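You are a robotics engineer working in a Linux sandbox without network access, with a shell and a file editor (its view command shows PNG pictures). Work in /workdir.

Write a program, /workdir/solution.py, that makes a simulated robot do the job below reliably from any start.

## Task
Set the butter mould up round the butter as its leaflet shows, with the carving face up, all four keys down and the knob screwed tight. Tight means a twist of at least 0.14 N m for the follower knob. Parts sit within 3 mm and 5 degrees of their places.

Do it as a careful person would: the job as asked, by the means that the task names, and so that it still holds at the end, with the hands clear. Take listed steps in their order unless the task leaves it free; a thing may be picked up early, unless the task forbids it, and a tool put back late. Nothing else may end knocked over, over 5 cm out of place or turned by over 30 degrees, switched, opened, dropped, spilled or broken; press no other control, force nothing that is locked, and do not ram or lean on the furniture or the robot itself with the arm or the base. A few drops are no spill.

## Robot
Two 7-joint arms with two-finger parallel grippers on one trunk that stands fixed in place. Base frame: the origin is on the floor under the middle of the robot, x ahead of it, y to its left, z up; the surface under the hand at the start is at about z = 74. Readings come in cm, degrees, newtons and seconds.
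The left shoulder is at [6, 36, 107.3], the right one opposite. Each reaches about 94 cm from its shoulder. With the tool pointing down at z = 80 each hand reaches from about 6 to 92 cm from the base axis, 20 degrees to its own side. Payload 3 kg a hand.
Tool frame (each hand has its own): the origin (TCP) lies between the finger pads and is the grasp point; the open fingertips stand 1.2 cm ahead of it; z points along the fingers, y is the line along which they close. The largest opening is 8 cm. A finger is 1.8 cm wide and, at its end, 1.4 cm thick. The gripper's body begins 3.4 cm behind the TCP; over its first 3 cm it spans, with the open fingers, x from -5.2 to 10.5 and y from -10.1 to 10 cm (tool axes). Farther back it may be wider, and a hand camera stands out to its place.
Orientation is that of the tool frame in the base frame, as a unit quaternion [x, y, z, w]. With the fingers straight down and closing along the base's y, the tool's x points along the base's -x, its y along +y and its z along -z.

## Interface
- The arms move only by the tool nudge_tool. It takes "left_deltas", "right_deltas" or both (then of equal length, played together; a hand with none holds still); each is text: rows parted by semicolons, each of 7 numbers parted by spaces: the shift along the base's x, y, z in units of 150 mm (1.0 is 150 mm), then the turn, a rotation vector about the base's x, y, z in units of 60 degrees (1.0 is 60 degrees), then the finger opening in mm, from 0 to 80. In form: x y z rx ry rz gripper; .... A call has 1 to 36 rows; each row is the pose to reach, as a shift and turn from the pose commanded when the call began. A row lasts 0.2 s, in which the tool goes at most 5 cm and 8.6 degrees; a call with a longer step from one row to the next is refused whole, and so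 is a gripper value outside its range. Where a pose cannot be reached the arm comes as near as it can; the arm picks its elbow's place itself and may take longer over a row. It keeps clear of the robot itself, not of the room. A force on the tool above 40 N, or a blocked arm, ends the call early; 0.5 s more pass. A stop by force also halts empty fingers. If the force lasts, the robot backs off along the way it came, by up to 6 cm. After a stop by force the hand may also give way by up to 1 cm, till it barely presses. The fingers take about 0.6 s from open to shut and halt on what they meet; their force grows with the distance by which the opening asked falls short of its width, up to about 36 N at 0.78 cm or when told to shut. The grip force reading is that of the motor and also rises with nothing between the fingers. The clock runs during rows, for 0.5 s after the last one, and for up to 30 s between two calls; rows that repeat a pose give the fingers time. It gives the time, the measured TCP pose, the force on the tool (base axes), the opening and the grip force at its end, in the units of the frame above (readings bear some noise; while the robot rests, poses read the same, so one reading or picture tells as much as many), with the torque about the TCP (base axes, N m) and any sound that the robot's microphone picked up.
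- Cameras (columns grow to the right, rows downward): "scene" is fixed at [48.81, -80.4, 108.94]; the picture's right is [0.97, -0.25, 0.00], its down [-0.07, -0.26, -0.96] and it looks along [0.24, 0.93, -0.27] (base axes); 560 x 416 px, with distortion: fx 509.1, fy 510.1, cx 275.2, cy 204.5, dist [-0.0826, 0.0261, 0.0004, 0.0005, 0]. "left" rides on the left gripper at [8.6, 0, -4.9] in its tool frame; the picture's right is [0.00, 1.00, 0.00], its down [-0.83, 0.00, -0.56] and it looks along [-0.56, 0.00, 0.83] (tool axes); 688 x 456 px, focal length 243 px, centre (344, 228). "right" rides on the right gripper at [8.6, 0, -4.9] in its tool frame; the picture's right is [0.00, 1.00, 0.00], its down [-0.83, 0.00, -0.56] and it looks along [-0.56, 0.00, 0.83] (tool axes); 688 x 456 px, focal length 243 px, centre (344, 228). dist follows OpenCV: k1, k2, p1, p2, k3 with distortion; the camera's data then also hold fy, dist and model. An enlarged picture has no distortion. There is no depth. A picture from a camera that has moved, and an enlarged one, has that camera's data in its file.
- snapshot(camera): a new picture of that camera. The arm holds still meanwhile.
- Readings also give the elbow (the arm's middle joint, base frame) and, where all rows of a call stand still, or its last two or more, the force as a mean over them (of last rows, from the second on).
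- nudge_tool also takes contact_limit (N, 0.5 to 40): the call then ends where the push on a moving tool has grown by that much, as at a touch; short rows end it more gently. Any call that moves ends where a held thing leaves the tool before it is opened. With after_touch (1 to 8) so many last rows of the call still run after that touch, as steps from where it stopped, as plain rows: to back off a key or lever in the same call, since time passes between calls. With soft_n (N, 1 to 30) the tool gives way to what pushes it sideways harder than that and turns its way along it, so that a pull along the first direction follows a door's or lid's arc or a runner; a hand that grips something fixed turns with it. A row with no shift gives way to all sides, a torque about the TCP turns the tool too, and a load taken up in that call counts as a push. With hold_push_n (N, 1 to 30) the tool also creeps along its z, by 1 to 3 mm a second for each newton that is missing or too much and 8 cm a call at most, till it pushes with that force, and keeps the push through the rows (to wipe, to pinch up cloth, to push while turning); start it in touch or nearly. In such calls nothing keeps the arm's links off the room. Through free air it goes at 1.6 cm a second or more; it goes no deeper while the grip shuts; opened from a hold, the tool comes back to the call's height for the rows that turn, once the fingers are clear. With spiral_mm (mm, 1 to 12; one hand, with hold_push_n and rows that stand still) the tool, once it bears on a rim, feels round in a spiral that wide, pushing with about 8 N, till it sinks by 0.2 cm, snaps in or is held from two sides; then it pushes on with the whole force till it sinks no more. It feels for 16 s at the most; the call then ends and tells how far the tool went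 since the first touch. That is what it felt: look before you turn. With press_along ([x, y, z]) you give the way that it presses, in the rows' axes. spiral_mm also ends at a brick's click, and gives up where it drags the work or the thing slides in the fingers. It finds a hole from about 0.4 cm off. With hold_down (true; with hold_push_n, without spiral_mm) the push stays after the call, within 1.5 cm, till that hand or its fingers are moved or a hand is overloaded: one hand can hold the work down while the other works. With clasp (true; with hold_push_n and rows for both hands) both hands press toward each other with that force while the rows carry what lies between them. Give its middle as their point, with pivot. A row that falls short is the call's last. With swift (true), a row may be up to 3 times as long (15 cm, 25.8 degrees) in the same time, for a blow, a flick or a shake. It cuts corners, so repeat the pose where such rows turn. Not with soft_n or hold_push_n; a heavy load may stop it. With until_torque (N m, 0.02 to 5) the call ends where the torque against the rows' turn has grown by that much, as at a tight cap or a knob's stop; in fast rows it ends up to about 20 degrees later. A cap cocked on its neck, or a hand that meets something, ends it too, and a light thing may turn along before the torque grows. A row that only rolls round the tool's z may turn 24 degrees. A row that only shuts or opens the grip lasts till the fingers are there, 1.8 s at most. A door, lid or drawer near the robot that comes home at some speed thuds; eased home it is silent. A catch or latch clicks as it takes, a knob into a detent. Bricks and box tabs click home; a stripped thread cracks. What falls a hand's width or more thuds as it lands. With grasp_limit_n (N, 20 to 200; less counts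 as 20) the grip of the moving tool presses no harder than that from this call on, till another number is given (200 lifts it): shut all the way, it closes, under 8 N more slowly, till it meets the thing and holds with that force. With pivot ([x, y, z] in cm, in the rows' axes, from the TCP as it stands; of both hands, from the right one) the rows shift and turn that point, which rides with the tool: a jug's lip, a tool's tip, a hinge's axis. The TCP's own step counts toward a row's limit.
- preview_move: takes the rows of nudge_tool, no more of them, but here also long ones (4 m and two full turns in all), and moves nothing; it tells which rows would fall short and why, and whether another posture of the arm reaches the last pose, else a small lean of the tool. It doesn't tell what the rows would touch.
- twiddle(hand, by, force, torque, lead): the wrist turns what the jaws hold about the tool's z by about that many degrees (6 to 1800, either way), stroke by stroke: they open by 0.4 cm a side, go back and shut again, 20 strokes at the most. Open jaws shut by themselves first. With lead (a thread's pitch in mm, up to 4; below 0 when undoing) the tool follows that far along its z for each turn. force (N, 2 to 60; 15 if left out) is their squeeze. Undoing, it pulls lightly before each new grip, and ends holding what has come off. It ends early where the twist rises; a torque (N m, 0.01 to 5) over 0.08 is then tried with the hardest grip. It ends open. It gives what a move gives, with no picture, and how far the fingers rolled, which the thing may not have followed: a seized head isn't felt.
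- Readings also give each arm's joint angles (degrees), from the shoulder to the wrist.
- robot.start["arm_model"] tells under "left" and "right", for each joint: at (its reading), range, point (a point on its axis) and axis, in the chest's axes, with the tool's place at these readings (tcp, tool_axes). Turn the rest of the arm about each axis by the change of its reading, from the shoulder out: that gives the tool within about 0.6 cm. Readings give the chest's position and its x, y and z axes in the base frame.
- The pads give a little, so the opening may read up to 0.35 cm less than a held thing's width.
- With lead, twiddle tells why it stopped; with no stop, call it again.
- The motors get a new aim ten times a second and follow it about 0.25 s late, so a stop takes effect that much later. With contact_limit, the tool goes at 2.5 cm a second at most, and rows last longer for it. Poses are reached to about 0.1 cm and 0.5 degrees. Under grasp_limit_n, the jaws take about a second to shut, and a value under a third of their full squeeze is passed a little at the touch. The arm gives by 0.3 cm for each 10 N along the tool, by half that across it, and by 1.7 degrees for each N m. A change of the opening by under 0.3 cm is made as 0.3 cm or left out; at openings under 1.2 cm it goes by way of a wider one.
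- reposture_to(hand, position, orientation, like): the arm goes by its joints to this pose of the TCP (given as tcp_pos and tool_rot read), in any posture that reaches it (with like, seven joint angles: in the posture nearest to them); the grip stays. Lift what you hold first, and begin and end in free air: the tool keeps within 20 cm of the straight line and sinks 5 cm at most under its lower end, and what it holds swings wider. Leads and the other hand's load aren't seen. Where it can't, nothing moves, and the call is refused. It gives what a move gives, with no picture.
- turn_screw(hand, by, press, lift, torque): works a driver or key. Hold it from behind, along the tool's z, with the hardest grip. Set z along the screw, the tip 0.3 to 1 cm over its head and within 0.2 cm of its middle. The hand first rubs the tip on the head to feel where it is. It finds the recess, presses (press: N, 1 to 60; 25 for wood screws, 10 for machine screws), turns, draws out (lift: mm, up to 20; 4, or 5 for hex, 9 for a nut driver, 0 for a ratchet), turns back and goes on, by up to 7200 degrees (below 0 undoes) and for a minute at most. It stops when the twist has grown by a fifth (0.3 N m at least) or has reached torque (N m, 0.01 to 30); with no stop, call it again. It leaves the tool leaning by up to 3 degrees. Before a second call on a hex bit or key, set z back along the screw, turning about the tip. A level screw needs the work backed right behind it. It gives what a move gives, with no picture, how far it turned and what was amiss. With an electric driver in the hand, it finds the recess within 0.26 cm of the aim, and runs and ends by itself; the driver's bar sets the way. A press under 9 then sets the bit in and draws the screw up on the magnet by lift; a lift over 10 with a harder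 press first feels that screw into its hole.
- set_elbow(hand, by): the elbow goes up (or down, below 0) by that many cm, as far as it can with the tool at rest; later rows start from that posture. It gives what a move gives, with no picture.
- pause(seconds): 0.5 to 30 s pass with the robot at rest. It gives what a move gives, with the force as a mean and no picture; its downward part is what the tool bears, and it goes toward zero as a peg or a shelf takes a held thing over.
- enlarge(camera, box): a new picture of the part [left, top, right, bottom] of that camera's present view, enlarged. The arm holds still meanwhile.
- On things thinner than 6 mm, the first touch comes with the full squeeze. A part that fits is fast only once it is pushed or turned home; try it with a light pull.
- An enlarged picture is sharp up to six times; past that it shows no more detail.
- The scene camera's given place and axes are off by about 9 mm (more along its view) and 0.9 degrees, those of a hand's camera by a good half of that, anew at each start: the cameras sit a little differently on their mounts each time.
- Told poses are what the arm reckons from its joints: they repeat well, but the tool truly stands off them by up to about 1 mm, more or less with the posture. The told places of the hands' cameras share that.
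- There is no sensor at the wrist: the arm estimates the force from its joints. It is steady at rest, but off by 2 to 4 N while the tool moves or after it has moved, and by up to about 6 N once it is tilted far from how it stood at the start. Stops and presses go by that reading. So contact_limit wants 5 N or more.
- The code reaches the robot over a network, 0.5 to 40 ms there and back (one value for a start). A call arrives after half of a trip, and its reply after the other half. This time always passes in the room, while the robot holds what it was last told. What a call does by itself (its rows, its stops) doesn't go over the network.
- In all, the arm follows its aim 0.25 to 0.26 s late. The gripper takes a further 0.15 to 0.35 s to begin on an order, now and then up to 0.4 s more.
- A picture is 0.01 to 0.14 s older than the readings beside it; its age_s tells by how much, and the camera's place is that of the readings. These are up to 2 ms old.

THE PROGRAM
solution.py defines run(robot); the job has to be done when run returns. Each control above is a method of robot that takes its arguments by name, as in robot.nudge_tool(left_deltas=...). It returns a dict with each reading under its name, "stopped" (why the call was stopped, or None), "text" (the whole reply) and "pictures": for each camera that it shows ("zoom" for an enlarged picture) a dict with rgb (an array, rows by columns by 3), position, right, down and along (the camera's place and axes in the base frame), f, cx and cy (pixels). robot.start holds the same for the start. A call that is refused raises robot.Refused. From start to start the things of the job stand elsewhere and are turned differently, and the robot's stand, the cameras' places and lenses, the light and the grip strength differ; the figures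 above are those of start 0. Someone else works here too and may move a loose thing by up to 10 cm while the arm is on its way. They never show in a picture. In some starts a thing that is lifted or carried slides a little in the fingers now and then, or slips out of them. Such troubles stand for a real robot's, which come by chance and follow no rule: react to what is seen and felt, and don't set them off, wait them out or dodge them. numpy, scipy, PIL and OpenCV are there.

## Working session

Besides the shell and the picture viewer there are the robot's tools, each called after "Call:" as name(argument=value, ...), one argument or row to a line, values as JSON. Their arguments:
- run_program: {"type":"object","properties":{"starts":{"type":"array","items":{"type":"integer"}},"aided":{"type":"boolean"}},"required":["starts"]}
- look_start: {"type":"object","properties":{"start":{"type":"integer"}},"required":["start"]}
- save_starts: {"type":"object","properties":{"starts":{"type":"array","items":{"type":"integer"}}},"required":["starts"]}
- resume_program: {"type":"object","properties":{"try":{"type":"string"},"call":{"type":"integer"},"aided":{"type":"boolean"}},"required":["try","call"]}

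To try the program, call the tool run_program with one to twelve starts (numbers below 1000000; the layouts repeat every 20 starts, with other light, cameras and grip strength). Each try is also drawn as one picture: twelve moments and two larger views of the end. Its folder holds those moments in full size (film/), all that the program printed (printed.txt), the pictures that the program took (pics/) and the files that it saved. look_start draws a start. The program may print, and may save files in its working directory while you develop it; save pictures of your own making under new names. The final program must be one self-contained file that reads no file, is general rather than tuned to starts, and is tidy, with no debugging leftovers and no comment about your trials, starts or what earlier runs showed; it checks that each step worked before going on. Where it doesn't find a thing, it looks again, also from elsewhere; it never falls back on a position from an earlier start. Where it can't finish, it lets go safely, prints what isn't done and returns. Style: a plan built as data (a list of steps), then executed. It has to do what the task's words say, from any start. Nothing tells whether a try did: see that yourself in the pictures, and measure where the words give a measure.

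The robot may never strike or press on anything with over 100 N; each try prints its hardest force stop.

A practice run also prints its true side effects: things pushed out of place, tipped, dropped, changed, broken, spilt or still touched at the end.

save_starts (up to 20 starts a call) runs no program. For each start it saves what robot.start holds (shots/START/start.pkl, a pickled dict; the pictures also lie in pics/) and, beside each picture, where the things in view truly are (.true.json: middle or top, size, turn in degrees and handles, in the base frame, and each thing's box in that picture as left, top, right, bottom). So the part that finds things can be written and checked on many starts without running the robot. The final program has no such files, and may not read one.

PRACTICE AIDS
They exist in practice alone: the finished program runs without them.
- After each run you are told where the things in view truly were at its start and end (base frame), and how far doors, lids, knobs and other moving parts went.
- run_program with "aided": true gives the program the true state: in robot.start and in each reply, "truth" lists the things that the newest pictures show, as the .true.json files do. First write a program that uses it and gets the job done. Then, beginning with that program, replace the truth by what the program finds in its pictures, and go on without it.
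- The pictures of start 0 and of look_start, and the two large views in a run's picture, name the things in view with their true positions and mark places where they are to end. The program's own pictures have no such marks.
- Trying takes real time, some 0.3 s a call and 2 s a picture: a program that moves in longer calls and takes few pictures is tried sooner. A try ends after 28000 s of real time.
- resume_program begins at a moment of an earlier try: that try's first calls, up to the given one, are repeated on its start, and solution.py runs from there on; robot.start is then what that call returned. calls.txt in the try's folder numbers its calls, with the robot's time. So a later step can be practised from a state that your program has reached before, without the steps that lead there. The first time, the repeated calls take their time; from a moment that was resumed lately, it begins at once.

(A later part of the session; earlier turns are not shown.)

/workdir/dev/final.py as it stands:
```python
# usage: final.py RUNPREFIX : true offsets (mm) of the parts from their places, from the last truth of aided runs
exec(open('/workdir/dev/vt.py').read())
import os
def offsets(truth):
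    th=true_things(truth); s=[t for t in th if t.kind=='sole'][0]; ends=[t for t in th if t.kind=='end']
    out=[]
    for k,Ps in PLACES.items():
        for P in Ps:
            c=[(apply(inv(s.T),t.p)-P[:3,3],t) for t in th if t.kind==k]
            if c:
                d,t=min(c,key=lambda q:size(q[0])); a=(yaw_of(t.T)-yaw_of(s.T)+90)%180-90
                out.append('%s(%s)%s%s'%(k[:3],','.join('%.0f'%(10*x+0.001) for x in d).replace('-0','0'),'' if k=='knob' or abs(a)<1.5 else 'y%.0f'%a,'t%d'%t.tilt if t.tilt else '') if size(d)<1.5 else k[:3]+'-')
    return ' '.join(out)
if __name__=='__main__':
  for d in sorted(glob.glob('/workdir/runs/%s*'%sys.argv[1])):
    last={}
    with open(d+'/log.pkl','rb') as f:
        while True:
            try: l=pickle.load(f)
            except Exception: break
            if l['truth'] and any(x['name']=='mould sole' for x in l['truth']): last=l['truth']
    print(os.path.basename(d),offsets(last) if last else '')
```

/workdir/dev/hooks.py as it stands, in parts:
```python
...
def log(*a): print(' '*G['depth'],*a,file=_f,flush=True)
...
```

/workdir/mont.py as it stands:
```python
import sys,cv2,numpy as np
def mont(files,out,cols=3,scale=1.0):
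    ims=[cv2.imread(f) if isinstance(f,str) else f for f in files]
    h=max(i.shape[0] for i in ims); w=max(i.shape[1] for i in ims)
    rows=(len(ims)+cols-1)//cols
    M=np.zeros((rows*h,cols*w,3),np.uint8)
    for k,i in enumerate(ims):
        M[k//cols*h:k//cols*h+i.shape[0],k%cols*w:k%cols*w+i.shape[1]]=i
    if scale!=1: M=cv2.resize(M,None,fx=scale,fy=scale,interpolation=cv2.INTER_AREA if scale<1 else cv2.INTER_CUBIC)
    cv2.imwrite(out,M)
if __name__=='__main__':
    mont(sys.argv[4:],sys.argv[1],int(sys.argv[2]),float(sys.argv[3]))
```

```bash
cd /workdir; cat src/c_vision.py
```

```text
# ---------------------------------------------------------------- seeing

COARSE, FINE = (0.8, 0.5, 0.25, 0.1, 0.05), (0.3, 0.15, 0.08, 0.05)
GAMMA = 2.2


class Mount:
    """How a hand's camera truly sits, as a correction to its told pose (in the camera's axes)."""

    def __init__(self):
        self.error, self.known = np.zeros(6), False


class View:
    """One picture of a hand's camera; the blockers are the robot's own parts that may be in it."""

    def __init__(self, picture, mount, blockers):
        axes = Rotation.from_matrix(np.array([picture[k] for k in ("right", "down", "along")]).T).as_matrix()
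        self.told = pose(picture["position"], axes)
        self.f, self.middle = picture["f"], np.array([picture["cx"], picture["cy"]]) - 0.5
        self.rgb = np.asarray(picture["rgb"])[..., :3]
        self.smooth = cv2.GaussianBlur(self.rgb.astype(np.float32), (0, 0), 0.8)
        self.mount, self.blockers = mount, blockers
        self.error = np.zeros(6)

    @property
    def T(self):
        return self.told @ moved(np.eye(4), self.mount.error + self.error)

    @property
    def eye(self):
        return self.T[:3, 3]

    def project(self, points):
        q = apply(inv(self.T), points)
        return q[..., :2] / np.maximum(q[..., 2:], 0.1) * self.f + self.middle

    def shows(self, points, others=(), margin=4):
        """Which points are in the picture and behind neither the fingers nor the other things."""
        pixels = self.project(points)
        seen = np.all((pixels > margin) & (pixels < np.array(self.rgb.shape[1::-1]) - 1 - margin), axis=1)
        for blockers, grown in ((bodies(others), 0.0), (self.blockers, 0.15)):
            for shape, T in blockers:
                seen[seen] = ~shape.hides(apply(inv(T), self.eye), apply(inv(T), points[seen]), grown)
        return seen

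    def edge_points(self, thing, others=()):
        index = thing.shape.outline(apply(inv(thing.T), self.eye))
        return index[self.shows(apply(thing.T, thing.shape.points[index]), [t for t in others if t is not thing])]

    def across(self, points, tangents):
        """Pixels of edge points, and the unit normals of their edges in the picture."""
        pixels = self.project(points)
        along = unit(self.project(points + 0.01 * tangents) - pixels)
        return pixels, along[..., ::-1] * [-1, 1]

    def edge_strength(self, pixels, normals, reach):
        """Offsets along the normals, how much of an edge lies at each (0 to 1), and how steeply the light changes there."""
        offsets = np.arange(-reach - 1, reach + 1.01, 0.5)
        line = pixels[:, None] + offsets[:, None] * normals[:, None]
        colours = 0
        for aside in (-2.0, 0.0, 2.0):
            at = (line + aside * (normals[:, ::-1] * [1, -1])[:, None]).astype(np.float32)
            colours = colours + cv2.remap(self.smooth, at[..., 0], at[..., 1], cv2.INTER_LINEAR,
                                          borderMode=cv2.BORDER_REPLICATE) / 3
        level = cv2.blur(colours, (13, 1))[:, 1:-1] + 12
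        strength = np.linalg.norm(contrast((colours[:, 2:] - colours[:, :-2]) / level), axis=-1)
        return offsets[1:-1], strength, strength * level.mean(-1) * (colours[:, 1:-1].mean(-1) + 1) ** (GAMMA - 1)


def contrast(change):
    """Relative changes of red, green and blue as one of brightness and two of hue, which count more."""
    return change @ np.array([[0.4, 2.0, 0.0], [0.4, -2.0, -1.0], [0.2, 0.0, 1.0]], np.float32)


def match_edges(view, thing, index, tolerance):
    """For each edge point the likeliest edge of the picture: its pixel, normal and weight."""
    points = apply(thing.T, thing.shape.points[index])
    pixels, normals = view.across(points, thing.shape.tangents[index] @ thing.T[:3, :3].T)
    scale = view.f / np.linalg.norm(points - view.eye, axis=1)
    sigma = np.maximum(tolerance * scale, 1.2)
    offsets, strength, steepness = view.edge_strength(pixels, normals, min(40, np.ceil(2.5 * sigma.max())))
    before, here, after = strength[:, :-2], strength[:, 1:-1], strength[:, 2:]
    merit = (here >= before) * (here > after) * here ** 2 / (here ** 2 + 0.05 ** 2) * here ** 0.25
    merit = merit * np.exp(-0.5 * (offsets[1:-1] / sigma[:, None]) ** 2)
    k = (np.arange(len(index)), merit.argmax(1))
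    a, b, c = [np.log(steepness[k[0], k[1] + i] + 1e-9) for i in range(3)]
    offset = offsets[1:-1][k[1]] + np.clip(0.25 * (a - c) / np.minimum(a - 2 * b + c, -1e-9), -1, 1)
    weight = here[k] ** 2 / (here[k] ** 2 + 0.04 ** 2) * (merit[k] > 0.01)
    return pixels + offset[:, None] * normals, normals, weight * thing.shape.weights[index], sigma


class Prior:
    """What is known of a thing's pose before a fit: its spread along and about the given axes."""

    def __init__(self, T, shift, turn, axes=np.eye(3)):
        self.T = T
        frame = np.kron(np.eye(2), axes)
        self.information = frame @ np.diag(np.r_[np.broadcast_to(shift, 3), np.broadcast_to(turn, 3)] ** -2.0) @ frame.T


def on_table(thing, spread, slack=1.0):
    """The prior of a thing that lies flat on the table; the slack allows for a camera that is not calibrated."""
    return Prior(flat(*thing.p[:2], TABLE, yaw_of(thing.T)), (spread, spread, 0.08 * slack), (0.15 * slack, 0.15 * slack, 8 * spread))


def seated(rider, carrier):
    seat = carrier.T @ rider.seat
    return Prior(seat, *PLAY[rider.kind], seat[:3, :3])


def fit(views, priors, others=(), tolerances=FINE, calibrate=False):
    """Moves the things (the keys of priors, with their riders) until their edges lie on those of the pictures.

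    With several views each may shift by the arm's error; with calibrate the cameras' mounts are fitted too.
    Once those are known, the riders may move within their play.
    Returns for each thing and rider how many of its visible edge points were found, and their number.
    """
    carriers = {t: carrier for carrier in priors for t in [carrier] + carrier.riders}
    scene = list(carriers) + [t for t in others if t not in carriers]
    spreads = {v: np.repeat([0.04, 0.06], 3) for v in views if len(views) > 1}
    spreads.update({v.mount: np.repeat([0.5, 0.6], 3) for v in views if calibrate})
    for stage, tolerance in enumerate(tolerances):
        playing = [t for t in carriers if t not in priors and views[0].mount.known and tolerance <= 0.5]
        if stage % 2 == 0:
            visible = {(v, t): v.edge_points(t, scene) for v in views for t in carriers}
        for _ in range(2):
            matches = [(v, t, i) + match_edges(v, t, i, tolerance) for (v, t), i in visible.items() if len(i)]
            for _ in range(3):
                support = fit_step(matches, carriers, {t: seated(t, carriers[t]) for t in playing} | priors, spreads)
    return support


def fit_step(matches, carriers, priors, spreads):
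    slot = {x: slice(6 * i, 6 * i + 6) for i, x in enumerate(list(priors) + list(spreads))}
    H, g = np.zeros((6 * len(slot),) * 2), np.zeros(6 * len(slot))
    support = {t: np.zeros(2) for t in carriers}
    for view, thing, index, pixels, normals, weight, sigma in matches:
        T = view.T
        points = apply(thing.T, thing.shape.points[index])
        q = apply(inv(T), points)
        miss = np.sum((pixels - view.project(points)) * normals, 1)
        pull = np.c_[normals, -np.sum(normals * q[:, :2], 1) / q[:, 2]] * view.f / q[:, 2:]
        push = pull @ T[:3, :3].T
        J = np.zeros((len(index), len(g)))
        for x in (thing, carriers[thing]):
            if x in slot:
                J[:, slot[x]] = np.c_[push, np.radians(np.cross(points - x.p, push))]
        for x in (view, view.mount):
            if x in slot:
                J[:, slot[x]] = -np.c_[pull, np.radians(np.cross(q, pull))]
        w = weight / (1 + (miss / (0.6 * sigma)) ** 2) ** 2 / np.maximum(sigma, 1.5) ** 2
        H += J.T @ (J * w[:, None])
        g += J.T @ (w * miss)
        support[thing] += np.sum(weight * (np.abs(miss) < 0.9 * sigma)), thing.shape.weights[index].sum()
    for thing, prior in priors.items():
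        H[slot[thing], slot[thing]] += prior.information
        g[slot[thing]] += prior.information @ step_between(thing.T, prior.T)
    for x, spread in spreads.items():
        H[slot[x], slot[x]] += np.diag(spread ** -2.0)
        g[slot[x]] -= x.error / spread ** 2
    step = np.linalg.solve(H, g)
    for thing in priors:
        thing.move_to(moved(thing.T, step[slot[thing]]))
    for x in spreads:
        x.error = x.error + step[slot[x]]
    return support


def share_found(*supports):
    """The share of the visible edges that were found; too few of them count against it.

    Of several things the worst are left out, up to a third of the edges, since they may be off their places.
    """
    supports = np.array(sorted(supports, key=lambda support: support[0] / max(support[1], 1e-6)))
    hits, count = supports[np.cumsum(supports[:, 1]) >= supports[:, 1].sum() / 3].sum(0)
    return hits / max(count, 20.0)


def hue_of(rgb, name):
    r, g, b = np.moveaxis(np.log(rgb + 4), -1, 0)
    return {"red": r - g - 0.6 * (g - b), "yellow": g - b - 1.6 * np.maximum(r - g, 0), "dark": -g,
            "blue": np.clip(b - r, -0.3, 0.2), "white": np.minimum(r, b)}[name]


def onto_level(points, eye, z):
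    """Where the rays from the eye through the points meet the level z."""
    return eye + (points - eye) * ((z - eye[2]) / np.minimum(points[..., 2:] - eye[2], -0.1))


def patch_probes(kind, T, eye):
    """Points that the eye sees within the thing's coloured patch, and points just around it."""
    patch = apply(T, KINDS[kind].patch)
    ring = onto_level(patch, eye, patch[:, 2].mean())
    ring = ring[ConvexHull(ring[:, :2], qhull_options="QJ").vertices]
    ring = np.vstack([ring, ring[:1]])
    run = np.r_[0, np.cumsum(np.linalg.norm(np.diff(ring, axis=0), axis=1))]
    ring = np.array([np.interp(np.linspace(0, run[-1], 16, endpoint=False), run, c) for c in ring.T]).T
    outward = unit(np.cross(np.roll(ring, -1, 0) - np.roll(ring, 1, 0), Z))
    return ring + (ring.mean(0) - ring) * np.tile([0.3, 0.6], 8)[:, None], ring + 0.8 * outward


def hue_merit(view, thing):
    """From -1 to 1: how well the thing's hue stands out from what lies around it; None where too little of it shows."""
    kind, levels = KINDS[thing.kind], []
    for points in patch_probes(thing.kind, thing.T, view.eye):
        u, v = view.project(points[view.shows(points)]).round().astype(int).T
        if len(u) < 4:
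            return None
        levels.append(hue_of(view.smooth[v, u], kind.hue).mean())
    return float(np.clip((levels[0] - levels[1]) / kind.contrast, -1, 1))


class Overhead:
    """A view redrawn as a map of a part of the table, in which a shape can be slid about."""

    CELL, STRIDE, MARGIN, DIRECTIONS = 0.2, 0.4, 16.0, 12

    def __init__(self, view, middle, reach, known):
        self.view, self.eye, self.middle = view, view.eye, np.r_[middle[:2], TABLE]
        self.shifts = [np.arange(-r, r + 0.01, self.STRIDE) for r in reach]
        self.half = np.add(reach, self.MARGIN)
        xs, ys = [np.arange(-half, half, self.CELL) for half in self.half]
        grid = self.middle + xs[:, None, None] * X + ys[None, :, None] * Y
        pixels = view.project(grid).astype(np.float32)
        detail = max(0.8, 0.4 * self.CELL * view.f / size(self.middle - self.eye))
        picture = cv2.GaussianBlur(view.rgb.astype(np.float32), (0, 0), detail)
        self.rgb = cv2.remap(picture, pixels[..., 0], pixels[..., 1], cv2.INTER_LINEAR, borderMode=cv2.BORDER_REPLICATE)
        coarse = grid[::3, ::3]
        seen = view.shows(coarse.reshape(-1, 3)).reshape(coarse.shape[:2])
        self.seen = seen.repeat(3, 0).repeat(3, 1)[:len(xs), :len(ys)]
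        level = cv2.blur(self.rgb, (5, 5)) + 12
        dx, dy = [contrast(np.gradient(self.rgb, axis=k) / level) for k in (0, 1)]
        angles = np.arange(self.DIRECTIONS) * np.pi / self.DIRECTIONS
        change = np.array([np.linalg.norm(dx * float(np.cos(a)) + dy * float(np.sin(a)), axis=-1) for a in angles])
        change = np.maximum(change - 1.5 * np.roll(change, self.DIRECTIONS // 2, 0), 0)
        edges = np.array([cv2.blur(cv2.dilate(c / (c + 0.05), np.ones((3, 3))), (3, 3)) for c in change])
        self.edges = np.where(self.seen & ~self.explained(known), edges, 0.2).astype(np.float32)

    def cells(self, points, k, shifts):
        """The map's rows (k = 0) or columns in which the points show, for each of their shifts along that axis."""
        scale = (TABLE - self.eye[2]) / np.minimum(points[:, 2:] - self.eye[2], -0.1)
        at = self.eye[k] + (points[:, k:k + 1] + shifts - self.eye[k]) * scale - self.middle[k] + self.half[k]
        return np.clip(at / self.CELL + 0.5, 0, self.seen.shape[k] - 1).astype(int)

    def directions(self, points, tangents):
        along = onto_level(points + 0.01 * tangents, self.eye, 0) - onto_level(points, self.eye, 0)
        return np.round(np.arctan2(along[:, 0], -along[:, 1]) * self.DIRECTIONS / np.pi).astype(int) % self.DIRECTIONS

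    def explained(self, known):
        """For each direction, the cells that hold an edge of a known thing."""
        taken = np.zeros((self.DIRECTIONS,) + self.seen.shape, bool)
        for thing in known:
            index = self.view.edge_points(thing, known)
            points = apply(thing.T, thing.shape.points[index])
            direction = self.directions(points, thing.shape.tangents[index] @ thing.T[:3, :3].T)
            taken[direction, self.cells(points, 0, 0)[:, 0], self.cells(points, 1, 0)[:, 0]] = True
        return maximum_filter(taken, (3, 5, 5), mode=("wrap", "nearest", "nearest"))

    def gather(self, maps, which, points):
        """The mean of the maps at the points, for every shift of the points."""
        rows, columns = [self.cells(points, k, self.shifts[k]) for k in (0, 1)]
        return sum(maps[w][a][:, b] for w, a, b in zip(which, rows, columns)) / len(points)

    def candidates(self, model):
        """Yields a score and a pose for the best places of a thing like the model, lying on the table."""
        name, kind = model.kind, KINDS[model.kind]
        shape, rests = kind.shape, kind.rests
        if model.riders:
            shape, rests = model.shape_with_riders(), [(rot(Z, yaw_of(model.T) - 45), 90)]
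        hue = hue_of(self.rgb, kind.hue)
        hue = np.where(self.seen, hue, np.median(hue))[None]
        for rest, headings in rests:
            poses, best, which = [], -np.inf, 0
            for yaw in np.arange(0, headings, np.clip(45 / shape.radius, 3, 15)):
                R = rot(Z, yaw) @ rest
                T = resting(shape, R, self.middle)
                index = shape.outline(apply(inv(T), self.eye))
                share = np.cumsum(shape.weights[index] * np.where(apply(T, shape.points[index])[:, 2] < TABLE + 10, 1, 0.01))
                index = index[np.searchsorted(share, np.linspace(0, share[-1], 70, endpoint=False))]
                points = apply(T, shape.points[index])
                inside, around = [self.gather(hue, [0] * 16, p) for p in patch_probes(name, T, self.eye)]
                score = self.gather(self.edges, self.directions(points, shape.tangents[index] @ R.T), points)
                score += 0.25 * np.clip((inside - around) / kind.contrast, -1, 1)
                best, which = np.maximum(score, best), np.where(score > best, len(poses), which)
                poses.append(T)
            for i, j in np.argwhere(best == maximum_filter(best, 5)):
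                yield best[i, j], shifted(poses[which[i, j]], (self.shifts[0][i], self.shifts[1][j], 0))


def raised_onto(thing, eye, others):
    """The pose of a thing on the table, moved toward the eye until it lies on whatever stands there."""
    shifts = np.arange(10, -0.1, -0.2)[:, None] * (eye - thing.centre) / (eye[2] - thing.centre[2])
    feet = np.r_[thing.centre[:2], TABLE - 0.01] + shifts
    inside = np.any([feet[:, 2] < TABLE] + [t.shape.distance(apply(inv(t.T), feet)) < 0 for t in others], axis=0)
    return shifted(thing.T, shifts[inside.argmax()])


def settle(views, thing, others):
    """Fits a roughly placed thing; returns how sure it is that it lies there (about 0 to 1)."""
    slack = 1.0 if views[0].mount.known else 8.0
    prior = on_table(thing, 1.5, slack) if thing.kind in FITTINGS else Prior(thing.T, (1.5, 1.5, 0.8), (8, 8, 15))
    share = share_found(*fit(views, {thing: prior}, others, COARSE).values())
    merits = [merit for merit in (hue_merit(v, thing) for v in views) if merit is not None]
    hue = 1.0 if thing.riders else np.mean(merits or 0.0) if np.isfinite(KINDS[thing.kind].contrast) else 0.7
    inner = apply(thing.T, thing.shape.inner)
    clash = np.any([inner[:, 2] < TABLE] + [t.shape.distance(apply(inv(t.T), inner)) < 0 for t in others if t is not thing], axis=0)
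    return 0.75 * share + 0.25 * hue - 0.5 * max(0.0, clash.mean() - 0.3)


def refine(views, thing, others):
    """Like settle, but where the fit stays poor it begins again from a little aside."""
    start, results = thing.T, []
    toward_eye = unit(views[0].eye - thing.centre)
    for aside in [0 * X] + [s * 0.8 * d for d in (X, Y, toward_eye, 2 * toward_eye) for s in (-1, 1)]:
        thing.move_to(shifted(start, aside))
        results.append((settle(views, thing, others), thing.T))
        if results[-1][0] > 0.82:
            break
    sureness, T = max(results, key=lambda result: result[0])
    thing.move_to(T)
    return sureness


def search(view, model, middle, reach, others, tries=8):
    """The likeliest things like the model within reach (along x and y) of the middle, each with how sure it is."""
    found = Overhead(view, middle, reach, others).candidates(model)
    results, twins = [], [t for t in others if t.kind == model.kind]
    for _, T in sorted(found, key=lambda candidate: -candidate[0])[:tries // 2 if model.riders else tries]:
        thing = model.copy_at(T)
        if model.kind not in FITTINGS:
            thing.T = raised_onto(thing, view.eye, others)
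        sureness = settle([view], thing, others)
        if all(size(thing.centre - t.centre) > 1 for t in twins):
            results.append((sureness, thing))
    return sorted(results, key=lambda result: -result[0])
```

Call:
run_program(
  starts=[42,100,101,103,104,105],
  aided=true,
)

```text
start 42: the program ran to its end; ended at 1020 s after 462 calls; force stops 0; side effects: none; picture: runs/063_start42/film.png
truly, at the start (base frame, cm): mould sole middle [74.1, -0.3, 75.4], turned -100.0 degrees; mould end middle [66.6, 37.2, 78.5], turned -92.0 degrees; mould side middle [78.3, 27.8, 78.0], turned -92.0 degrees; mould end middle [66.4, 31.2, 78.5], turned -92.0 degrees; mould side middle [83.8, 27.6, 78.0], turned -92.0 degrees; mould key middle [71.7, 24.5, 77.2], turned -92.0 degrees; mould key middle [71.5, 18.5, 77.2], turned -92.0 degrees; mould key middle [66.7, 24.7, 77.2], turned -92.0 degrees; mould key middle [66.5, 18.7, 77.2], turned -92.0 degrees; carved print plate middle [69.1, -35.7, 75.8], turned -27.0 degrees; butter block middle [87.9, -25.2, 76.8], turned 91.0 degrees; mould follower middle [52.5, -29.9, 76.4], turned -11.0 degrees; follower knob middle [59.7, 19.0, 77.6], turned -74.0 degrees; mould parts board middle [71.4, -27.5, 74.6], turned -89.0 degrees
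truly, at the end (base frame, cm): mould sole middle [64.1, -0.3, 75.4], turned -101.0 degrees; mould end middle [65.6, 7.5, 79.5], turned 79.0 degrees; mould side middle [67.8, -1.0, 80.0], turned -101.0 degrees; mould end middle [62.6, -8.1, 79.5], turned 79.0 degrees; mould side middle [60.4, 0.4, 80.0], turned -101.0 degrees; mould key middle [60.8, 8.4, 82.0], turned 79.0 degrees; mould key middle [70.4, 6.5, 82.0], turned -101.0 degrees; mould key middle [57.7, -7.1, 82.0], turned 79.0 degrees; mould key middle [67.4, -9.0, 82.0], turned -101.0 degrees; carved print plate middle [64.1, -0.3, 77.1], turned -101.0 degrees; butter block middle [64.2, -0.3, 79.8], turned 79.0 degrees; mould follower middle [64.1, -0.3, 83.5], turned -100.0 degrees; follower knob middle [64.1, -0.3, 86.7], turned 148.0 degrees; striped shirt middle [72.2, 54.6, 77.0], its own corners (two of the hem, then the upper outer ends) [[73.3, 51.4, 74.9], [74.0, 54.0, 74.1], [80.8, 60.4, 74.1], [62.2, 51.9, 74.2]], the middle of its top edge [70.5, 58.9, 74.2], 21% lying open; mould rack middle [71.8, 27.9, 74.9], turned -92.0 degrees; mould parts board middle [71.4, -27.5, 74.6], turned -89.0 degrees
fit part end 0: the left hand stopped in row 21 (left hand): the held thing left the tool; the commanded pose is now the measured one
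fit part end 1: the left hand stopped in row 7 (left hand): the held thing left the tool; the commanded pose is now the measured one
The mould is set up.

start 100: the program ran to its end; ended at 975 s after 457 calls; force stops 0; side effects: none; picture: runs/063_start100/film.png
truly, at the start (base frame, cm): mould sole middle [74.6, -0.9, 75.4], turned -90.0 degrees; mould end middle [65.7, 34.4, 78.5], turned -91.0 degrees; mould side middle [77.6, 25.3, 78.0], turned -91.0 degrees; mould end middle [65.6, 28.4, 78.5], turned -91.0 degrees; mould side middle [83.1, 25.2, 78.0], turned -91.0 degrees; mould key middle [71.1, 21.8, 77.2], turned -91.0 degrees; mould key middle [71.0, 15.8, 77.2], turned -91.0 degrees; mould key middle [66.1, 21.9, 77.2], turned -91.0 degrees; mould key middle [66.0, 15.9, 77.2], turned -91.0 degrees; carved print plate middle [71.3, -25.4, 75.8], turned -89.0 degrees; butter block middle [79.2, -21.8, 77.4], turned -93.0 degrees; mould follower middle [56.5, -28.2, 76.8], turned -39.0 degrees; follower knob middle [60.2, 16.2, 77.6], turned 74.0 degrees; mould rack middle [71.1, 25.3, 74.9], turned -91.0 degrees; striped shirt middle [72.2, 54.6, 77.0], its own corners (two of the hem, then the upper outer ends) [[73.3, 51.4, 74.9], [74.0, 54.0, 74.1], [80.8, 60.4, 74.1], [62.2, 51.9, 74.2]], the middle of its top edge [70.5, 58.9, 74.2], 21% lying open; mould parts board middle [71.3, -25.4, 74.6], turned -89.0 degrees
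truly, at the end (base frame, cm): mould sole middle [63.3, -1.4, 75.4], turned -91.0 degrees; mould end middle [63.4, 6.6, 79.5], turned 89.0 degrees; mould side middle [67.1, -1.5, 80.0], turned -91.0 degrees; mould end middle [63.2, -9.3, 79.5], turned 89.0 degrees; mould side middle [59.5, -1.3, 80.0], turned -91.0 degrees; mould key middle [58.5, 6.6, 82.0], turned 89.0 degrees; mould key middle [68.4, 6.5, 82.0], turned -91.0 degrees; mould key middle [58.2, -9.2, 82.0], turned 89.0 degrees; mould key middle [68.1, -9.3, 82.0], turned -91.0 degrees; carved print plate middle [63.3, -1.3, 77.1], turned -91.0 degrees; butter block middle [63.4, -1.4, 79.8], turned -91.0 degrees; mould follower middle [63.3, -1.5, 83.5], turned -90.0 degrees; follower knob middle [63.3, -1.5, 86.7], turned 1.0 degrees; striped shirt middle [72.2, 54.6, 77.0], its own corners (two of the hem, then the upper outer ends) [[73.3, 51.4, 74.9], [74.0, 54.0, 74.1], [80.8, 60.4, 74.1], [62.2, 51.9, 74.2]], the middle of its top edge [70.5, 58.9, 74.2], 21% lying open; mould rack middle [71.1, 25.3, 74.9], turned -91.0 degrees; mould parts board middle [71.3, -25.4, 74.6], turned -89.0 degrees
The mould is set up.

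start 101: the program ran to its end; ended at 551 s after 241 calls; force stops 0; side effects: none; picture: runs/063_start101/film.png
truly, at the start (base frame, cm): mould sole middle [65.7, -5.8, 75.4], turned 96.0 degrees; mould end middle [64.9, 32.1, 78.5], turned -87.0 degrees; mould side middle [77.3, 23.6, 78.0], turned -87.0 degrees; mould end middle [65.2, 26.1, 78.5], turned -87.0 degrees; mould side middle [82.8, 23.9, 78.0], turned -87.0 degrees; mould key middle [71.0, 19.8, 77.2], turned -87.0 degrees; mould key middle [71.2, 13.8, 77.2], turned -87.0 degrees; mould key middle [66.0, 19.6, 77.2], turned -87.0 degrees; mould key middle [66.2, 13.6, 77.2], turned -87.0 degrees; carved print plate middle [71.0, -31.0, 75.8], turned -90.0 degrees; butter block middle [88.3, -29.5, 76.7], turned -90.0 degrees; mould follower middle [56.7, -34.7, 76.8], turned 110.0 degrees; follower knob middle [51.4, 16.8, 75.8], turned 152.0 degrees; mould parts board middle [71.0, -31.0, 74.6], turned -90.0 degrees; mould rack middle [70.8, 23.3, 74.9], turned -87.0 degrees; striped shirt middle [72.2, 49.6, 77.0], its own corners (two of the hem, then the upper outer ends) [[73.3, 46.4, 74.9], [74.0, 49.0, 74.1], [80.8, 55.4, 74.1], [62.2, 46.9, 74.2]], the middle of its top edge [70.5, 53.9, 74.2], 21% lying open
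truly, at the end (base frame, cm): mould sole middle [60.4, -5.5, 75.4], turned 96.0 degrees; mould end middle [59.4, 2.4, 79.5], turned 96.0 degrees; mould side middle [74.5, 23.5, 76.5], turned -87.0 degrees; mould end middle [61.2, -13.3, 79.5], turned -83.0 degrees; mould side middle [82.8, 23.9, 78.0], turned -87.0 degrees; mould key middle [70.7, 19.8, 77.2], turned -87.0 degrees; mould key middle [71.0, 13.8, 77.2], turned -88.0 degrees; mould key middle [66.0, 19.6, 77.2], turned -87.0 degrees; mould key middle [66.2, 13.6, 77.2], turned -87.0 degrees; carved print plate middle [60.4, -5.4, 77.1], turned -84.0 degrees; butter block middle [60.3, -5.5, 79.8], turned -83.0 degrees; mould follower middle [56.7, -34.7, 76.8], turned 110.0 degrees; follower knob middle [51.4, 16.8, 75.8], turned 152.0 degrees; striped shirt middle [72.2, 49.6, 77.0], its own corners (two of the hem, then the upper outer ends) [[73.3, 46.4, 74.9], [74.0, 49.0, 74.1], [80.8, 55.4, 74.1], [62.2, 46.9, 74.2]], the middle of its top edge [70.5, 53.9, 74.2], 21% lying open; mould parts board middle [71.0, -31.0, 74.6], turned -90.0 degrees; mould rack middle [70.8, 23.3, 74.9], turned -87.0 degrees
hang on tenons side 0: the left hand stopped in row 4 (left hand): the held thing left the tool; the commanded pose is now the measured one
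hang on tenons side 0: the side lies where no hand can take it
hang on tenons side 0: the side lies where no hand can take it
hang on tenons side 0: the side lies where no hand can take it
hang on tenons side 0: the side lies where no hand can take it
Not done: hang on tenons side 0; slide home side 0; hang on tenons side 1; slide home side 1; fit part key 0; fit part key 1; fit part key 2; fit part key 3; fit part follower 0; fit part knob 0; inspect

start 103: the program ran to its end; ended at 912 s after 437 calls; force stops 0; side effects: none; picture: runs/063_start103/film.png
truly, at the start (base frame, cm): mould sole middle [64.2, -6.3, 75.4], turned 147.0 degrees; mould end middle [62.5, 33.7, 78.5], turned -93.0 degrees; mould side middle [73.9, 24.1, 78.0], turned -93.0 degrees; mould end middle [62.1, 27.7, 78.5], turned -93.0 degrees; mould side middle [79.4, 23.8, 78.0], turned -93.0 degrees; mould key middle [67.3, 20.9, 77.2], turned -93.0 degrees; mould key middle [66.9, 14.9, 77.2], turned -93.0 degrees; mould key middle [62.3, 21.2, 77.2], turned -93.0 degrees; mould key middle [62.0, 15.2, 77.2], turned -93.0 degrees; carved print plate middle [65.9, -32.2, 75.8], turned -91.0 degrees; butter block middle [78.3, -40.2, 77.4], turned -90.0 degrees; mould follower middle [47.5, -34.8, 76.4], turned 168.0 degrees; follower knob middle [44.9, 16.3, 75.7], turned 127.0 degrees; mould parts board middle [65.9, -32.2, 74.6], turned -91.0 degrees; mould rack middle [67.5, 24.4, 74.9], turned -93.0 degrees; striped shirt middle [67.2, 49.6, 77.0], its own corners (two of the hem, then the upper outer ends) [[68.3, 46.4, 74.9], [69.0, 49.0, 74.1], [75.8, 55.4, 74.1], [57.2, 46.9, 74.2]], the middle of its top edge [65.5, 53.9, 74.2], 21% lying open
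truly, at the end (base frame, cm): mould sole middle [61.5, -5.3, 75.4], turned 147.0 degrees; mould end middle [54.9, -1.0, 79.5], turned -33.0 degrees; mould side middle [63.6, -2.1, 80.0], turned -33.0 degrees; mould end middle [68.2, -9.6, 79.5], turned -33.0 degrees; mould side middle [59.4, -8.4, 80.0], turned -33.0 degrees; mould key middle [52.2, -5.1, 82.0], turned -33.0 degrees; mould key middle [57.6, 3.2, 82.0], turned -33.0 degrees; mould key middle [65.5, -13.7, 82.0], turned 147.0 degrees; mould key middle [70.9, -5.5, 82.0], turned -34.0 degrees; butter block middle [61.5, -5.4, 79.8], turned -33.0 degrees; mould follower middle [61.5, -5.3, 83.5], turned 146.0 degrees; follower knob middle [61.5, -5.3, 86.7], turned -172.0 degrees; striped shirt middle [67.2, 49.6, 77.0], its own corners (two of the hem, then the upper outer ends) [[68.3, 46.4, 74.9], [69.0, 49.0, 74.1], [75.8, 55.4, 74.1], [57.2, 46.9, 74.2]], the middle of its top edge [65.5, 53.9, 74.2], 21% lying open; mould parts board middle [65.9, -32.2, 74.6], turned -91.0 degrees; mould rack middle [67.5, 24.4, 74.9], turned -93.0 degrees
The mould is set up.

start 104: the program ran to its end; ended at 844 s after 412 calls; force stops 0; side effects: none; picture: runs/063_start104/film.png
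truly, at the start (base frame, cm): mould sole middle [69.1, -0.3, 75.4], turned -86.0 degrees; mould end middle [62.7, 38.7, 78.5], turned -99.0 degrees; mould side middle [73.2, 28.0, 78.0], turned -99.0 degrees; mould end middle [61.8, 32.8, 78.5], turned -99.0 degrees; mould side middle [78.6, 27.1, 78.0], turned -99.0 degrees; mould key middle [66.2, 25.5, 77.2], turned -99.0 degrees; mould key middle [65.3, 19.6, 77.2], turned -99.0 degrees; mould key middle [61.3, 26.3, 77.2], turned -99.0 degrees; mould key middle [60.4, 20.3, 77.2], turned -99.0 degrees; carved print plate middle [67.7, -22.3, 75.8], turned 93.0 degrees; butter block middle [78.1, -30.4, 77.4], turned 77.0 degrees; mould follower middle [54.5, -31.3, 76.8], turned -122.0 degrees; follower knob middle [49.5, 34.3, 75.7], turned -153.0 degrees; mould parts board middle [66.4, -25.5, 74.6], turned -88.0 degrees; mould leaflet middle [96.6, -0.7, 87.3], turned -88.0 degrees; mould rack middle [66.8, 29.0, 74.9], turned -99.0 degrees
truly, at the end (base frame, cm): mould sole middle [63.7, -0.3, 75.4], turned -87.0 degrees; mould end middle [63.3, 7.6, 79.5], turned -87.0 degrees; mould side middle [67.5, -0.1, 80.0], turned -87.0 degrees; mould end middle [64.1, -8.2, 79.5], turned 93.0 degrees; mould side middle [59.9, -0.5, 80.0], turned -87.0 degrees; mould key middle [58.4, 7.3, 82.0], turned 93.0 degrees; mould key middle [68.2, 7.9, 82.0], turned -87.0 degrees; mould key middle [59.2, -8.5, 82.0], turned 93.0 degrees; mould key middle [69.1, -7.9, 82.0], turned -87.0 degrees; carved print plate middle [63.7, -0.3, 77.1], turned 93.0 degrees; butter block middle [63.8, -0.3, 79.8], turned 93.0 degrees; mould follower middle [63.7, -0.2, 83.5], turned -85.0 degrees; follower knob middle [63.7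, -0.2, 86.7], turned -40.0 degrees; striped shirt middle [67.1, 54.6, 77.0], its own corners (two of the hem, then the upper outer ends) [[68.3, 51.4, 74.9], [69.0, 54.0, 74.1], [75.8, 60.4, 74.1], [57.2, 51.9, 74.2]], the middle of its top edge [65.5, 59.0, 74.2], 21% lying open; mould rack middle [66.7, 28.8, 74.9], turned -99.0 degrees; mould parts board middle [66.4, -25.5, 74.6], turned -88.0 degrees
The mould is set up.

start 105: the program ran to its end; ended at 889 s after 428 calls; force stops 0; side effects: none; picture: runs/063_start105/film.png
truly, at the start (base frame, cm): mould sole middle [72.1, -8.1, 75.4], turned -88.0 degrees; mould end middle [65.5, 31.0, 78.5], turned -90.0 degrees; mould side middle [77.5, 22.0, 78.0], turned -90.0 degrees; mould end middle [65.5, 25.0, 78.5], turned -90.0 degrees; mould side middle [83.0, 22.0, 78.0], turned -90.0 degrees; mould key middle [71.0, 18.5, 77.2], turned -90.0 degrees; mould key middle [71.0, 12.5, 77.2], turned -90.0 degrees; mould key middle [66.0, 18.5, 77.2], turned -90.0 degrees; mould key middle [66.0, 12.5, 77.2], turned -90.0 degrees; carved print plate middle [73.4, -36.3, 75.8], turned -81.0 degrees; butter block middle [83.2, -34.7, 77.4], turned -81.0 degrees; mould follower middle [54.1, -31.1, 76.4], turned 34.0 degrees; follower knob middle [52.0, 16.8, 75.7], turned -127.0 degrees; mould rack middle [71.0, 22.0, 74.9], turned -90.0 degrees; striped shirt middle [72.2, 49.6, 77.0], its own corners (two of the hem, then the upper outer ends) [[73.3, 46.4, 74.9], [74.0, 49.0, 74.1], [80.8, 55.4, 74.1], [62.2, 46.9, 74.2]], the middle of its top edge [70.5, 53.9, 74.2], 21% lying open; mould parts board middle [73.4, -36.3, 74.6], turned -81.0 degrees
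truly, at the end (base frame, cm): mould sole middle [58.9, -6.9, 75.4], turned -88.0 degrees; mould end middle [58.6, 1.0, 79.5], turned 92.0 degrees; mould side middle [62.7, -6.8, 80.0], turned -88.0 degrees; mould end middle [59.2, -14.8, 79.5], turned 92.0 degrees; mould side middle [55.1, -7.0, 80.0], turned -88.0 degrees; mould key middle [53.7, 0.8, 82.0], turned 92.0 degrees; mould key middle [63.6, 1.2, 82.0], turned -88.0 degrees; mould key middle [54.2, -14.9, 82.0], turned 92.0 degrees; mould key middle [64.1, -14.6, 82.0], turned -88.0 degrees; carved print plate middle [58.9, -7.0, 77.1], turned -88.0 degrees; butter block middle [58.9, -6.9, 79.8], turned -87.0 degrees; mould follower middle [58.9, -6.8, 83.5], turned 94.0 degrees; follower knob middle [58.9, -6.8, 86.7], turned -58.0 degrees; striped shirt middle [72.2, 49.6, 77.0], its own corners (two of the hem, then the upper outer ends) [[73.3, 46.4, 74.9], [74.0, 49.0, 74.1], [80.8, 55.4, 74.1], [62.2, 46.9, 74.2]], the middle of its top edge [70.5, 53.9, 74.2], 21% lying open; mould parts board middle [73.4, -36.3, 74.6], turned -81.0 degrees; mould rack middle [71.0, 22.0, 74.9], turned -90.0 degrees
The mould is set up.
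```

```bash
cd /workdir; cat > dev/rep.sh <<'E'
#!/bin/bash
# usage: dev/rep.sh RUNPREFIX [maxlines]
cd /workdir; python3 dev/final.py $1 2>/dev/null
for d in runs/$1*; do echo "== $d"; grep '!!\|closings\|> relocate\|> put_down\|> draw_nearer\|> pass_on\|Error' $d/log.txt | sed 's/; the commanded.*//; s/^ *//; s/ call [0-9]* t.*//' | cut -c1-130 | head -${2:-8}; done
E
chmod +x dev/rep.sh; dev/rep.sh 063
```

```text
063_start100 end(-1,0,0) end(0,0,0) pla(-1,0,0) but(0,1,0) sid(0,-1,0) sid(0,1,0) key(0,0,0) key(-1,1,0) key(0,-1,0) key(-1,0,0) fol(1,0,0) kno(1,0,0)
063_start101 end(1,0,0) end(1,2,0) pla(1,0,0) but(0,1,0) sid- sid- key- key- key- key- fol- kno-
063_start103 end(-1,0,0) end(0,0,0) pla(-1,-1,0) but(-1,1,0) sid(0,-1,0) sid(1,0,0) key(-1,-1,0) key(0,0,0) key(0,-1,0) key(0,0,0) fol(0,0,0) kno(0,0,0)
063_start104 end(0,0,0) end(0,0,0) pla(0,0,0) but(0,1,0) sid(0,-1,0) sid(0,1,0) key(0,0,0) key(-1,0,0) key(1,0,0) key(0,1,0) fol(-1,0,0)y2 kno(-1,0,0)
063_start105 end(0,0,0) end(0,0,0) pla(1,0,0) but(0,0,0) sid(0,-1,0) sid(0,1,0) key(0,0,0) key(0,1,0) key(-1,-1,0) key(0,0,0) fol(-1,0,0)y2 kno(-1,0,0)
063_start42 end(0,0,0) end(0,0,0) pla(0,0,0) but(0,1,0) sid(0,0,0) sid(0,0,0) key(0,0,0) key(0,0,0) key(0,-1,0) key(0,0,0) fol(0,0,0) kno(0,0,0)
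== runs/063_start100
> pass_on right .
> put_down right
closings 27N n9 5.33>5.21/3.1 5.34>5.38/1.8 5.36>5.41/0.3 5.36>5.41/2.3 5.38>5.41/0.0 5.40>5.41/0.1 5.42>5.41/0.0 5.44>5.41/0.1 5.
> pass_on left .
== runs/063_start101
> draw_nearer butter@[ 88.4  -29.56  76.7 ]/90/t14
closings 34N n9 5.33>5.20/3.7 5.34>5.38/2.8 5.36>5.41/0.4 5.38>5.41/0.0 5.38>5.41/0.9 5.40>5.38/0.5 5.42>5.46/0.1 5.44>5.41/0.1 5.
!! hang_on_tenons the left hand stopped in row 4 (left hand): the held thing left the tool
> relocate side@[77.29 23.51 77.21]/-88/t0
> draw_nearer side@[74.52 23.45 76.39]/-87/t89
!! hang_on_tenons the side lies where no hand can take it
> draw_nearer side@[74.54 23.43 76.4 ]/-87/t89
!! hang_on_tenons the side lies where no hand can take it
== runs/063_start103
closings 29N n13 5.34>5.20/3.5 5.34>5.38/1.2 5.35>5.20/2.8 5.35>5.38/2.2 5.35>5.41/1.1 5.35>5.36/1.4 5.37>5.41/0.0 5.38>5.41/1.8 5
> pass_on left .
== runs/063_start104
closings 32N n8 5.35>5.22/3.4 5.36>5.39/2.3 5.38>5.42/0.7 5.38>5.39/1.8 5.40>5.42/0.1 5.42>5.42/0.1 5.44>5.42/0.1 5.46>5.48/0.1
> pass_on left .
== runs/063_start105
closings 31N n12 5.31>5.21/3.8 5.31>5.32/1.3 5.33>5.34/0.6 5.33>5.40/2.1 5.34>5.38/2.5 5.36>5.40/0.1 5.36>5.40/2.3 5.38>5.42/0.1 5
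> pass_on left .
== runs/063_start42
!! fit_part the left hand stopped in row 21 (left hand): the held thing left the tool
> relocate end@[63.25 -1.54 77.72]/51/t0
> pass_on left .
!! fit_part the left hand stopped in row 7 (left hand): the held thing left the tool
> relocate end@[66.29 31.01 77.73]/-56/t1
> draw_nearer butter@[ 87.92 -25.33  76.75]/91/t17
closings 22N n2 5.03>5.12/3.0 5.18>5.19/1.6
> pass_on left .
```

```bash
cd /workdir; grep -A22 '> hang_on_tenons side 0' runs/063_start101/log.txt | head -34 | cut -c1-220; cat dev/show.py | head -30
```

```text
 > hang_on_tenons side 0 call 175 t 326.1
  choose_pick side@[77.27 23.49 77.98]/-88/t0 [left,G(p[0.   0.   5.55] z[ 0.  0. -1.] y[0. 1. 0.] w1.4 r0 o4.0)] J[ 63.86   0.17  47.5  -77.52] 
  confirm v47 True side@[77.3  23.5  77.98]/-88/t0 step[ 0.04 -0.03  0.   -0.14  0.02  0.08] rac 55/59 sid 85/92 sid 121/147 key 47/62 key 52/60 key 49/61 key 48/61 true[0.   0.1  0.02] 
  confirm v48 True side@[77.3  23.48 77.96]/-88/t0 step[-0.01 -0.01 -0.01 -0.02  0.03 -0.02] rac 38/40 sid 76/89 sid 63/83 key 53/63 key 55/62 key 53/62 true[-0.    0.12  0.04] 
  grip left 0.00 gap 1.38 N 33.9
     * left [77.31 23.52 88.38] F [0.9, -1.0, -2.2] gap 0.0 26.3 ['stopped in row 4 (left hand): the held thing left the tool']
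  !! hang_on_tenons the left hand stopped in row 4 (left hand): the held thing left the tool; the commanded pose is now the measured one
 > recover call 184 t 344.1
  grip left 0.00 gap 0.00 N 26.4
  > inspect call 187 t 349.8
   examine [v49,v50] sole@[60.43 -5.47 75.43]/96/t0 sol 319/379 end 327/408 end 320/375 pla 103/125 but 147/155 true[-0.03 -0.03 -0.03] 
   misfit [v49,v50] 0.08 [-0.05  0.    0.06  0.33  0.17  0.14] end 331/412 true[-0.06  0.04 -0.09] 
   misfit [v49,v50] 0.11 [-0.05 -0.08  0.09 -0.36  0.05 -0.15] end 323/380 true[-0.1   0.08 -0.11] 
   misfit [v49,v50] 0.15 [-0.01  0.05  0.14 -1.04  0.05 -0.03] pla 94/126 true[-0.02  0.01 -0.12] 
   misfit [v49,v50] 0.05 [-0.07 -0.02 -0.   -0.35  0.39  0.49] but 148/155 true[-0.07 -0.02 -0.02] 
 > hang_on_tenons side 0 call 191 t 356.3
  examine None side@[77.29 23.51 77.21]/-88/t0 sid 129/315 true[-2.79 -0.01 -0.71] 
  > relocate side@[77.29 23.51 77.21]/-88/t0 call 196 t 367.7
   best_in side 0.73 side@[74.55 23.46 76.44]/-87/t89 
   examine [v54,v55] side@[74.52 23.45 76.39]/-87/t89 sid 314/335 true[-0.02  0.05  0.11] 
  choose_pick side@[74.52 23.45 76.39]/-87/t89 [None,None] JNone (24s)
  > draw_nearer side@[74.52 23.45 76.39]/-87/t89 call 202 t 378.2
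  !! hang_on_tenons the side lies where no hand can take it
 > recover call 202 t 378.2
  grip left 8.00 gap 7.96 N 0.0
  > inspect call 205 t 408.4
   examine [v56,v57] sole@[60.4  -5.49 75.42]/96/t0 sol 322/378 end 331/406 end 317/375 pla 98/125 but 146/155 true[-0.   -0.01 -0.02] 
   misfit [v56,v57] 0.05 [-0.03  0.    0.04  0.38  0.08  0.15] end 336/410 true[-0.06  0.06 -0.06] 
   misfit [v56,v57] 0.07 [-0.04 -0.04  0.05 -0.25  0.09 -0.17] end 322/375 true[-0.08  0.07 -0.06] 
   misfit [v56,v57] 0.10 [ 0.04  0.05  0.07 -1.15 -0.53 -0.44] pla 91/119 true[-0.04  0.03 -0.04] 
   misfit [v56,v57] 0.05 [-0.06 -0.02 -0.   -0.38  0.26  0.45] but 147/155 true[-0.05 -0.   -0.02] 
 > hang_on_tenons side 0 call 209 t 414.6
  examine [v58,v59] side@[74.54 23.43 76.4 ]/-87/t89 sid 325/353 true[-0.04  0.07  0.1 ] 
  choose_pick side@[74.54 23.43 76.4 ]/-87/t89 [None,None] JNone (24s)
# usage: show.py RUN n[b|r][:x0,y0,x1,y1] ...  -> v/show.png  (b: before, r: raw)
exec(open('/workdir/dev/vt.py').read())
import re
specs=[re.match(r'(\d+)([br]?)(?::(.*))?',a).groups() for a in sys.argv[2:]]
vs=load_run(sys.argv[1],[int(s[0]) for s in specs]); ims=[]
for n,m,box_ in specs:
    v=vs[int(n)]; th=[] if m=='r' else v.before if m=='b' else v.after
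    sc=1
    if box_: b=[int(x) for x in box_.split(',')]; sc=min(688/(b[2]-b[0]),456/(b[3]-b[1]))
    im=draw(v,th,sc)
    if box_: im=im[int(b[1]*sc):int(b[3]*sc),int(b[0]*sc):int(b[2]*sc)]
    c=np.zeros((456,688,3),np.uint8); im=im[:456,:688]; c[:im.shape[0],:im.shape[1]]=im
    cv2.putText(c,n+m,(5,20),0,0.7,(0,255,255),2); ims.append(c)
while len(ims)%2 and len(ims)>1: ims.append(0*ims[0])
cv2.imwrite('/workdir/v/show.png',np.vstack([np.hstack(ims[i:i+2]) for i in range(0,len(ims),2)]))
```

```bash
cd /workdir; python3 dev/show.py 063_start101 54 55; cat dev/vt.py | head -50; cat dev/feas.py | head -40
```

```text
import sys,pickle,time,glob
sys.path.insert(0,'/workdir')
for f in sorted(glob.glob('/workdir/src/[a-g]_*.py')): exec(compile(open(f).read(),f,'exec'))
from mont import mont
np.set_printoptions(precision=3,suppress=True,linewidth=170)
KIND={'mould sole':'sole','mould end':'end','mould side':'side','mould key':'key','carved print plate':'plate','butter block':'butter','mould follower':'follower','follower knob':'knob','mould rack':'rack','mould parts board':'board','mould leaflet':'leaflet'}
TR=pickle.load(open('/workdir/truths.pkl','rb'))
def true_things(lst):
    out=[]
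    for t in lst:
        if t['name'] in KIND:
            c=t['centre']; out.append(Thing(KIND[t['name']],flat(c[0],c[1],c[2]-t['size'][2]/2,t['yaw'])))
            out[-1].tilt=t['tilt']
    return out
def draw(v,things,scale=1,others=(),gain=1.0):
    im=cv2.resize(np.clip(255*(v.rgb[...,::-1]/255.)**(1/gain),0,255).astype(np.uint8),None,fx=scale,fy=scale,interpolation=cv2.INTER_CUBIC)
    for t in things:
        i=v.edge_points(t,list(things)+list(others))
        for p in v.project(apply(t.T,t.shape.points[i])):
            q=(p+0.5)*scale-0.5
            cv2.circle(im,(int(q[0]*16),int(q[1]*16)),14,(0,255,0),-1,cv2.LINE_AA,4)
    return im
def load_views(path,mounts):
    out=[]
    for l in pickle.load(open(path,'rb')):
        h=l['cam']
        if h=='scene': continue
        v=View(l['pic'],mounts[h],fingers(pose(*l['poses'][h]),l['gaps'][h])); v.tag=l['tag']; v.hand=h; v.log=l; out.append(v)
    return out

def start_views(s):
    d=pickle.load(open(f'/workdir/shots/{s}/start.pkl','rb'))
    return [View(d['pictures'][h],Mount(),fingers(pose(d[h+'_tcp_pos'],Rotation.from_quat(d[h+'_tool_rot']).as_matrix()),8)) for h in('left','right')]

def load_log(path,mounts=None):
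    mounts=mounts or {'left':Mount(),'right':Mount()}
    out=[]
    for l in pickle.load(open(path,'rb')):
        T=l['told']; pic=dict(right=T[:3,0],down=T[:3,1],along=T[:3,2],position=T[:3,3],f=l['f'],cx=l['middle'][0]+0.5,cy=l['middle'][1]+0.5,rgb=l['rgb'])
        v=View(pic,mounts[l['hand']],fingers(l['tool'],l['gap'])+gripper(l['otool'],l['ogap'])); v.tag=l['tag']; v.hand=l['hand']; v.log=l; out.append(v)
    return out

def load_run(run,which=None):
    """views of a dev run: v.before / v.after are lists of Things"""
    path=glob.glob('/workdir/runs/%s*/log.pkl'%run)[0]; out={}
    with open(path,'rb') as f:
        while True:
            try: l=pickle.load(f)
            except EOFError: break
            if which is not None and l['tag'] not in which: continue
exec(open('/workdir/dev/vt.py').read())
LF=pickle.load(open('/workdir/leaflets.pkl','rb')); LF.update({1:flat(95.3,-10.3,74,-89),2:flat(92,-6,74,-91),7:flat(98,-5,74,-95)})
def layout(s):
    th=true_things(TR[s]); j=job_from(th,s); so=j.sole
    for t in th:
        if t.kind=='butter' and s in(1,2): t.T=[x for x in load_run('018_start2%d'%s,[39-2*(s-1)])[39-2*(s-1)].after if x.kind=='butter'][0].T
        elif t.tilt>1 and t.kind!='knob': t.T=shifted(t.T,0.5*Z)
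    th.append(Thing('leaflet',LF[s]))
    sl=j.free_slide(bodies(j.besides(so))) if j.overreach(so.T)>0.5 else 0*X
    if sl is None: print(s,'hemmed'); sl=j.free_slide(bodies([t for t in j.besides(so) if t.kind in FITTINGS[:3]]))
    so.T=shifted(so.T,sl)
    for e,P in zip(j.all('end'),PLACES['end']): e.T=so.T@P
    return j,sl
if __name__=='__main__' and len(sys.argv)>1:
  for s in (range(20) if len(sys.argv)<3 else map(int,sys.argv[2].split(','))):
    j,sl=layout(s); so=j.sole; out='%2d slide %s'%(s,sl[:2].round(0))
    for k in sys.argv[1].split(','):
        p=j.all(k)[0]; t0=time.time()
        try: h,g=j.choose_pick(p,j.target(k,0)); out+=' | %s %s %s pitch %.0f roll %d o%.1f sp%.1f'%(k,h.name[0],g.T[:3,3].round(1),np.degrees(np.arcsin(g.T[0,2])),g.roll,g.opening,g.span)
        except (Trouble,AttributeError): out+=' | %s NONE'%k
        out+=' %.0fs'%(time.time()-t0); p.T=so.T@PLACES[k][0]
    print(out,flush=True)
```

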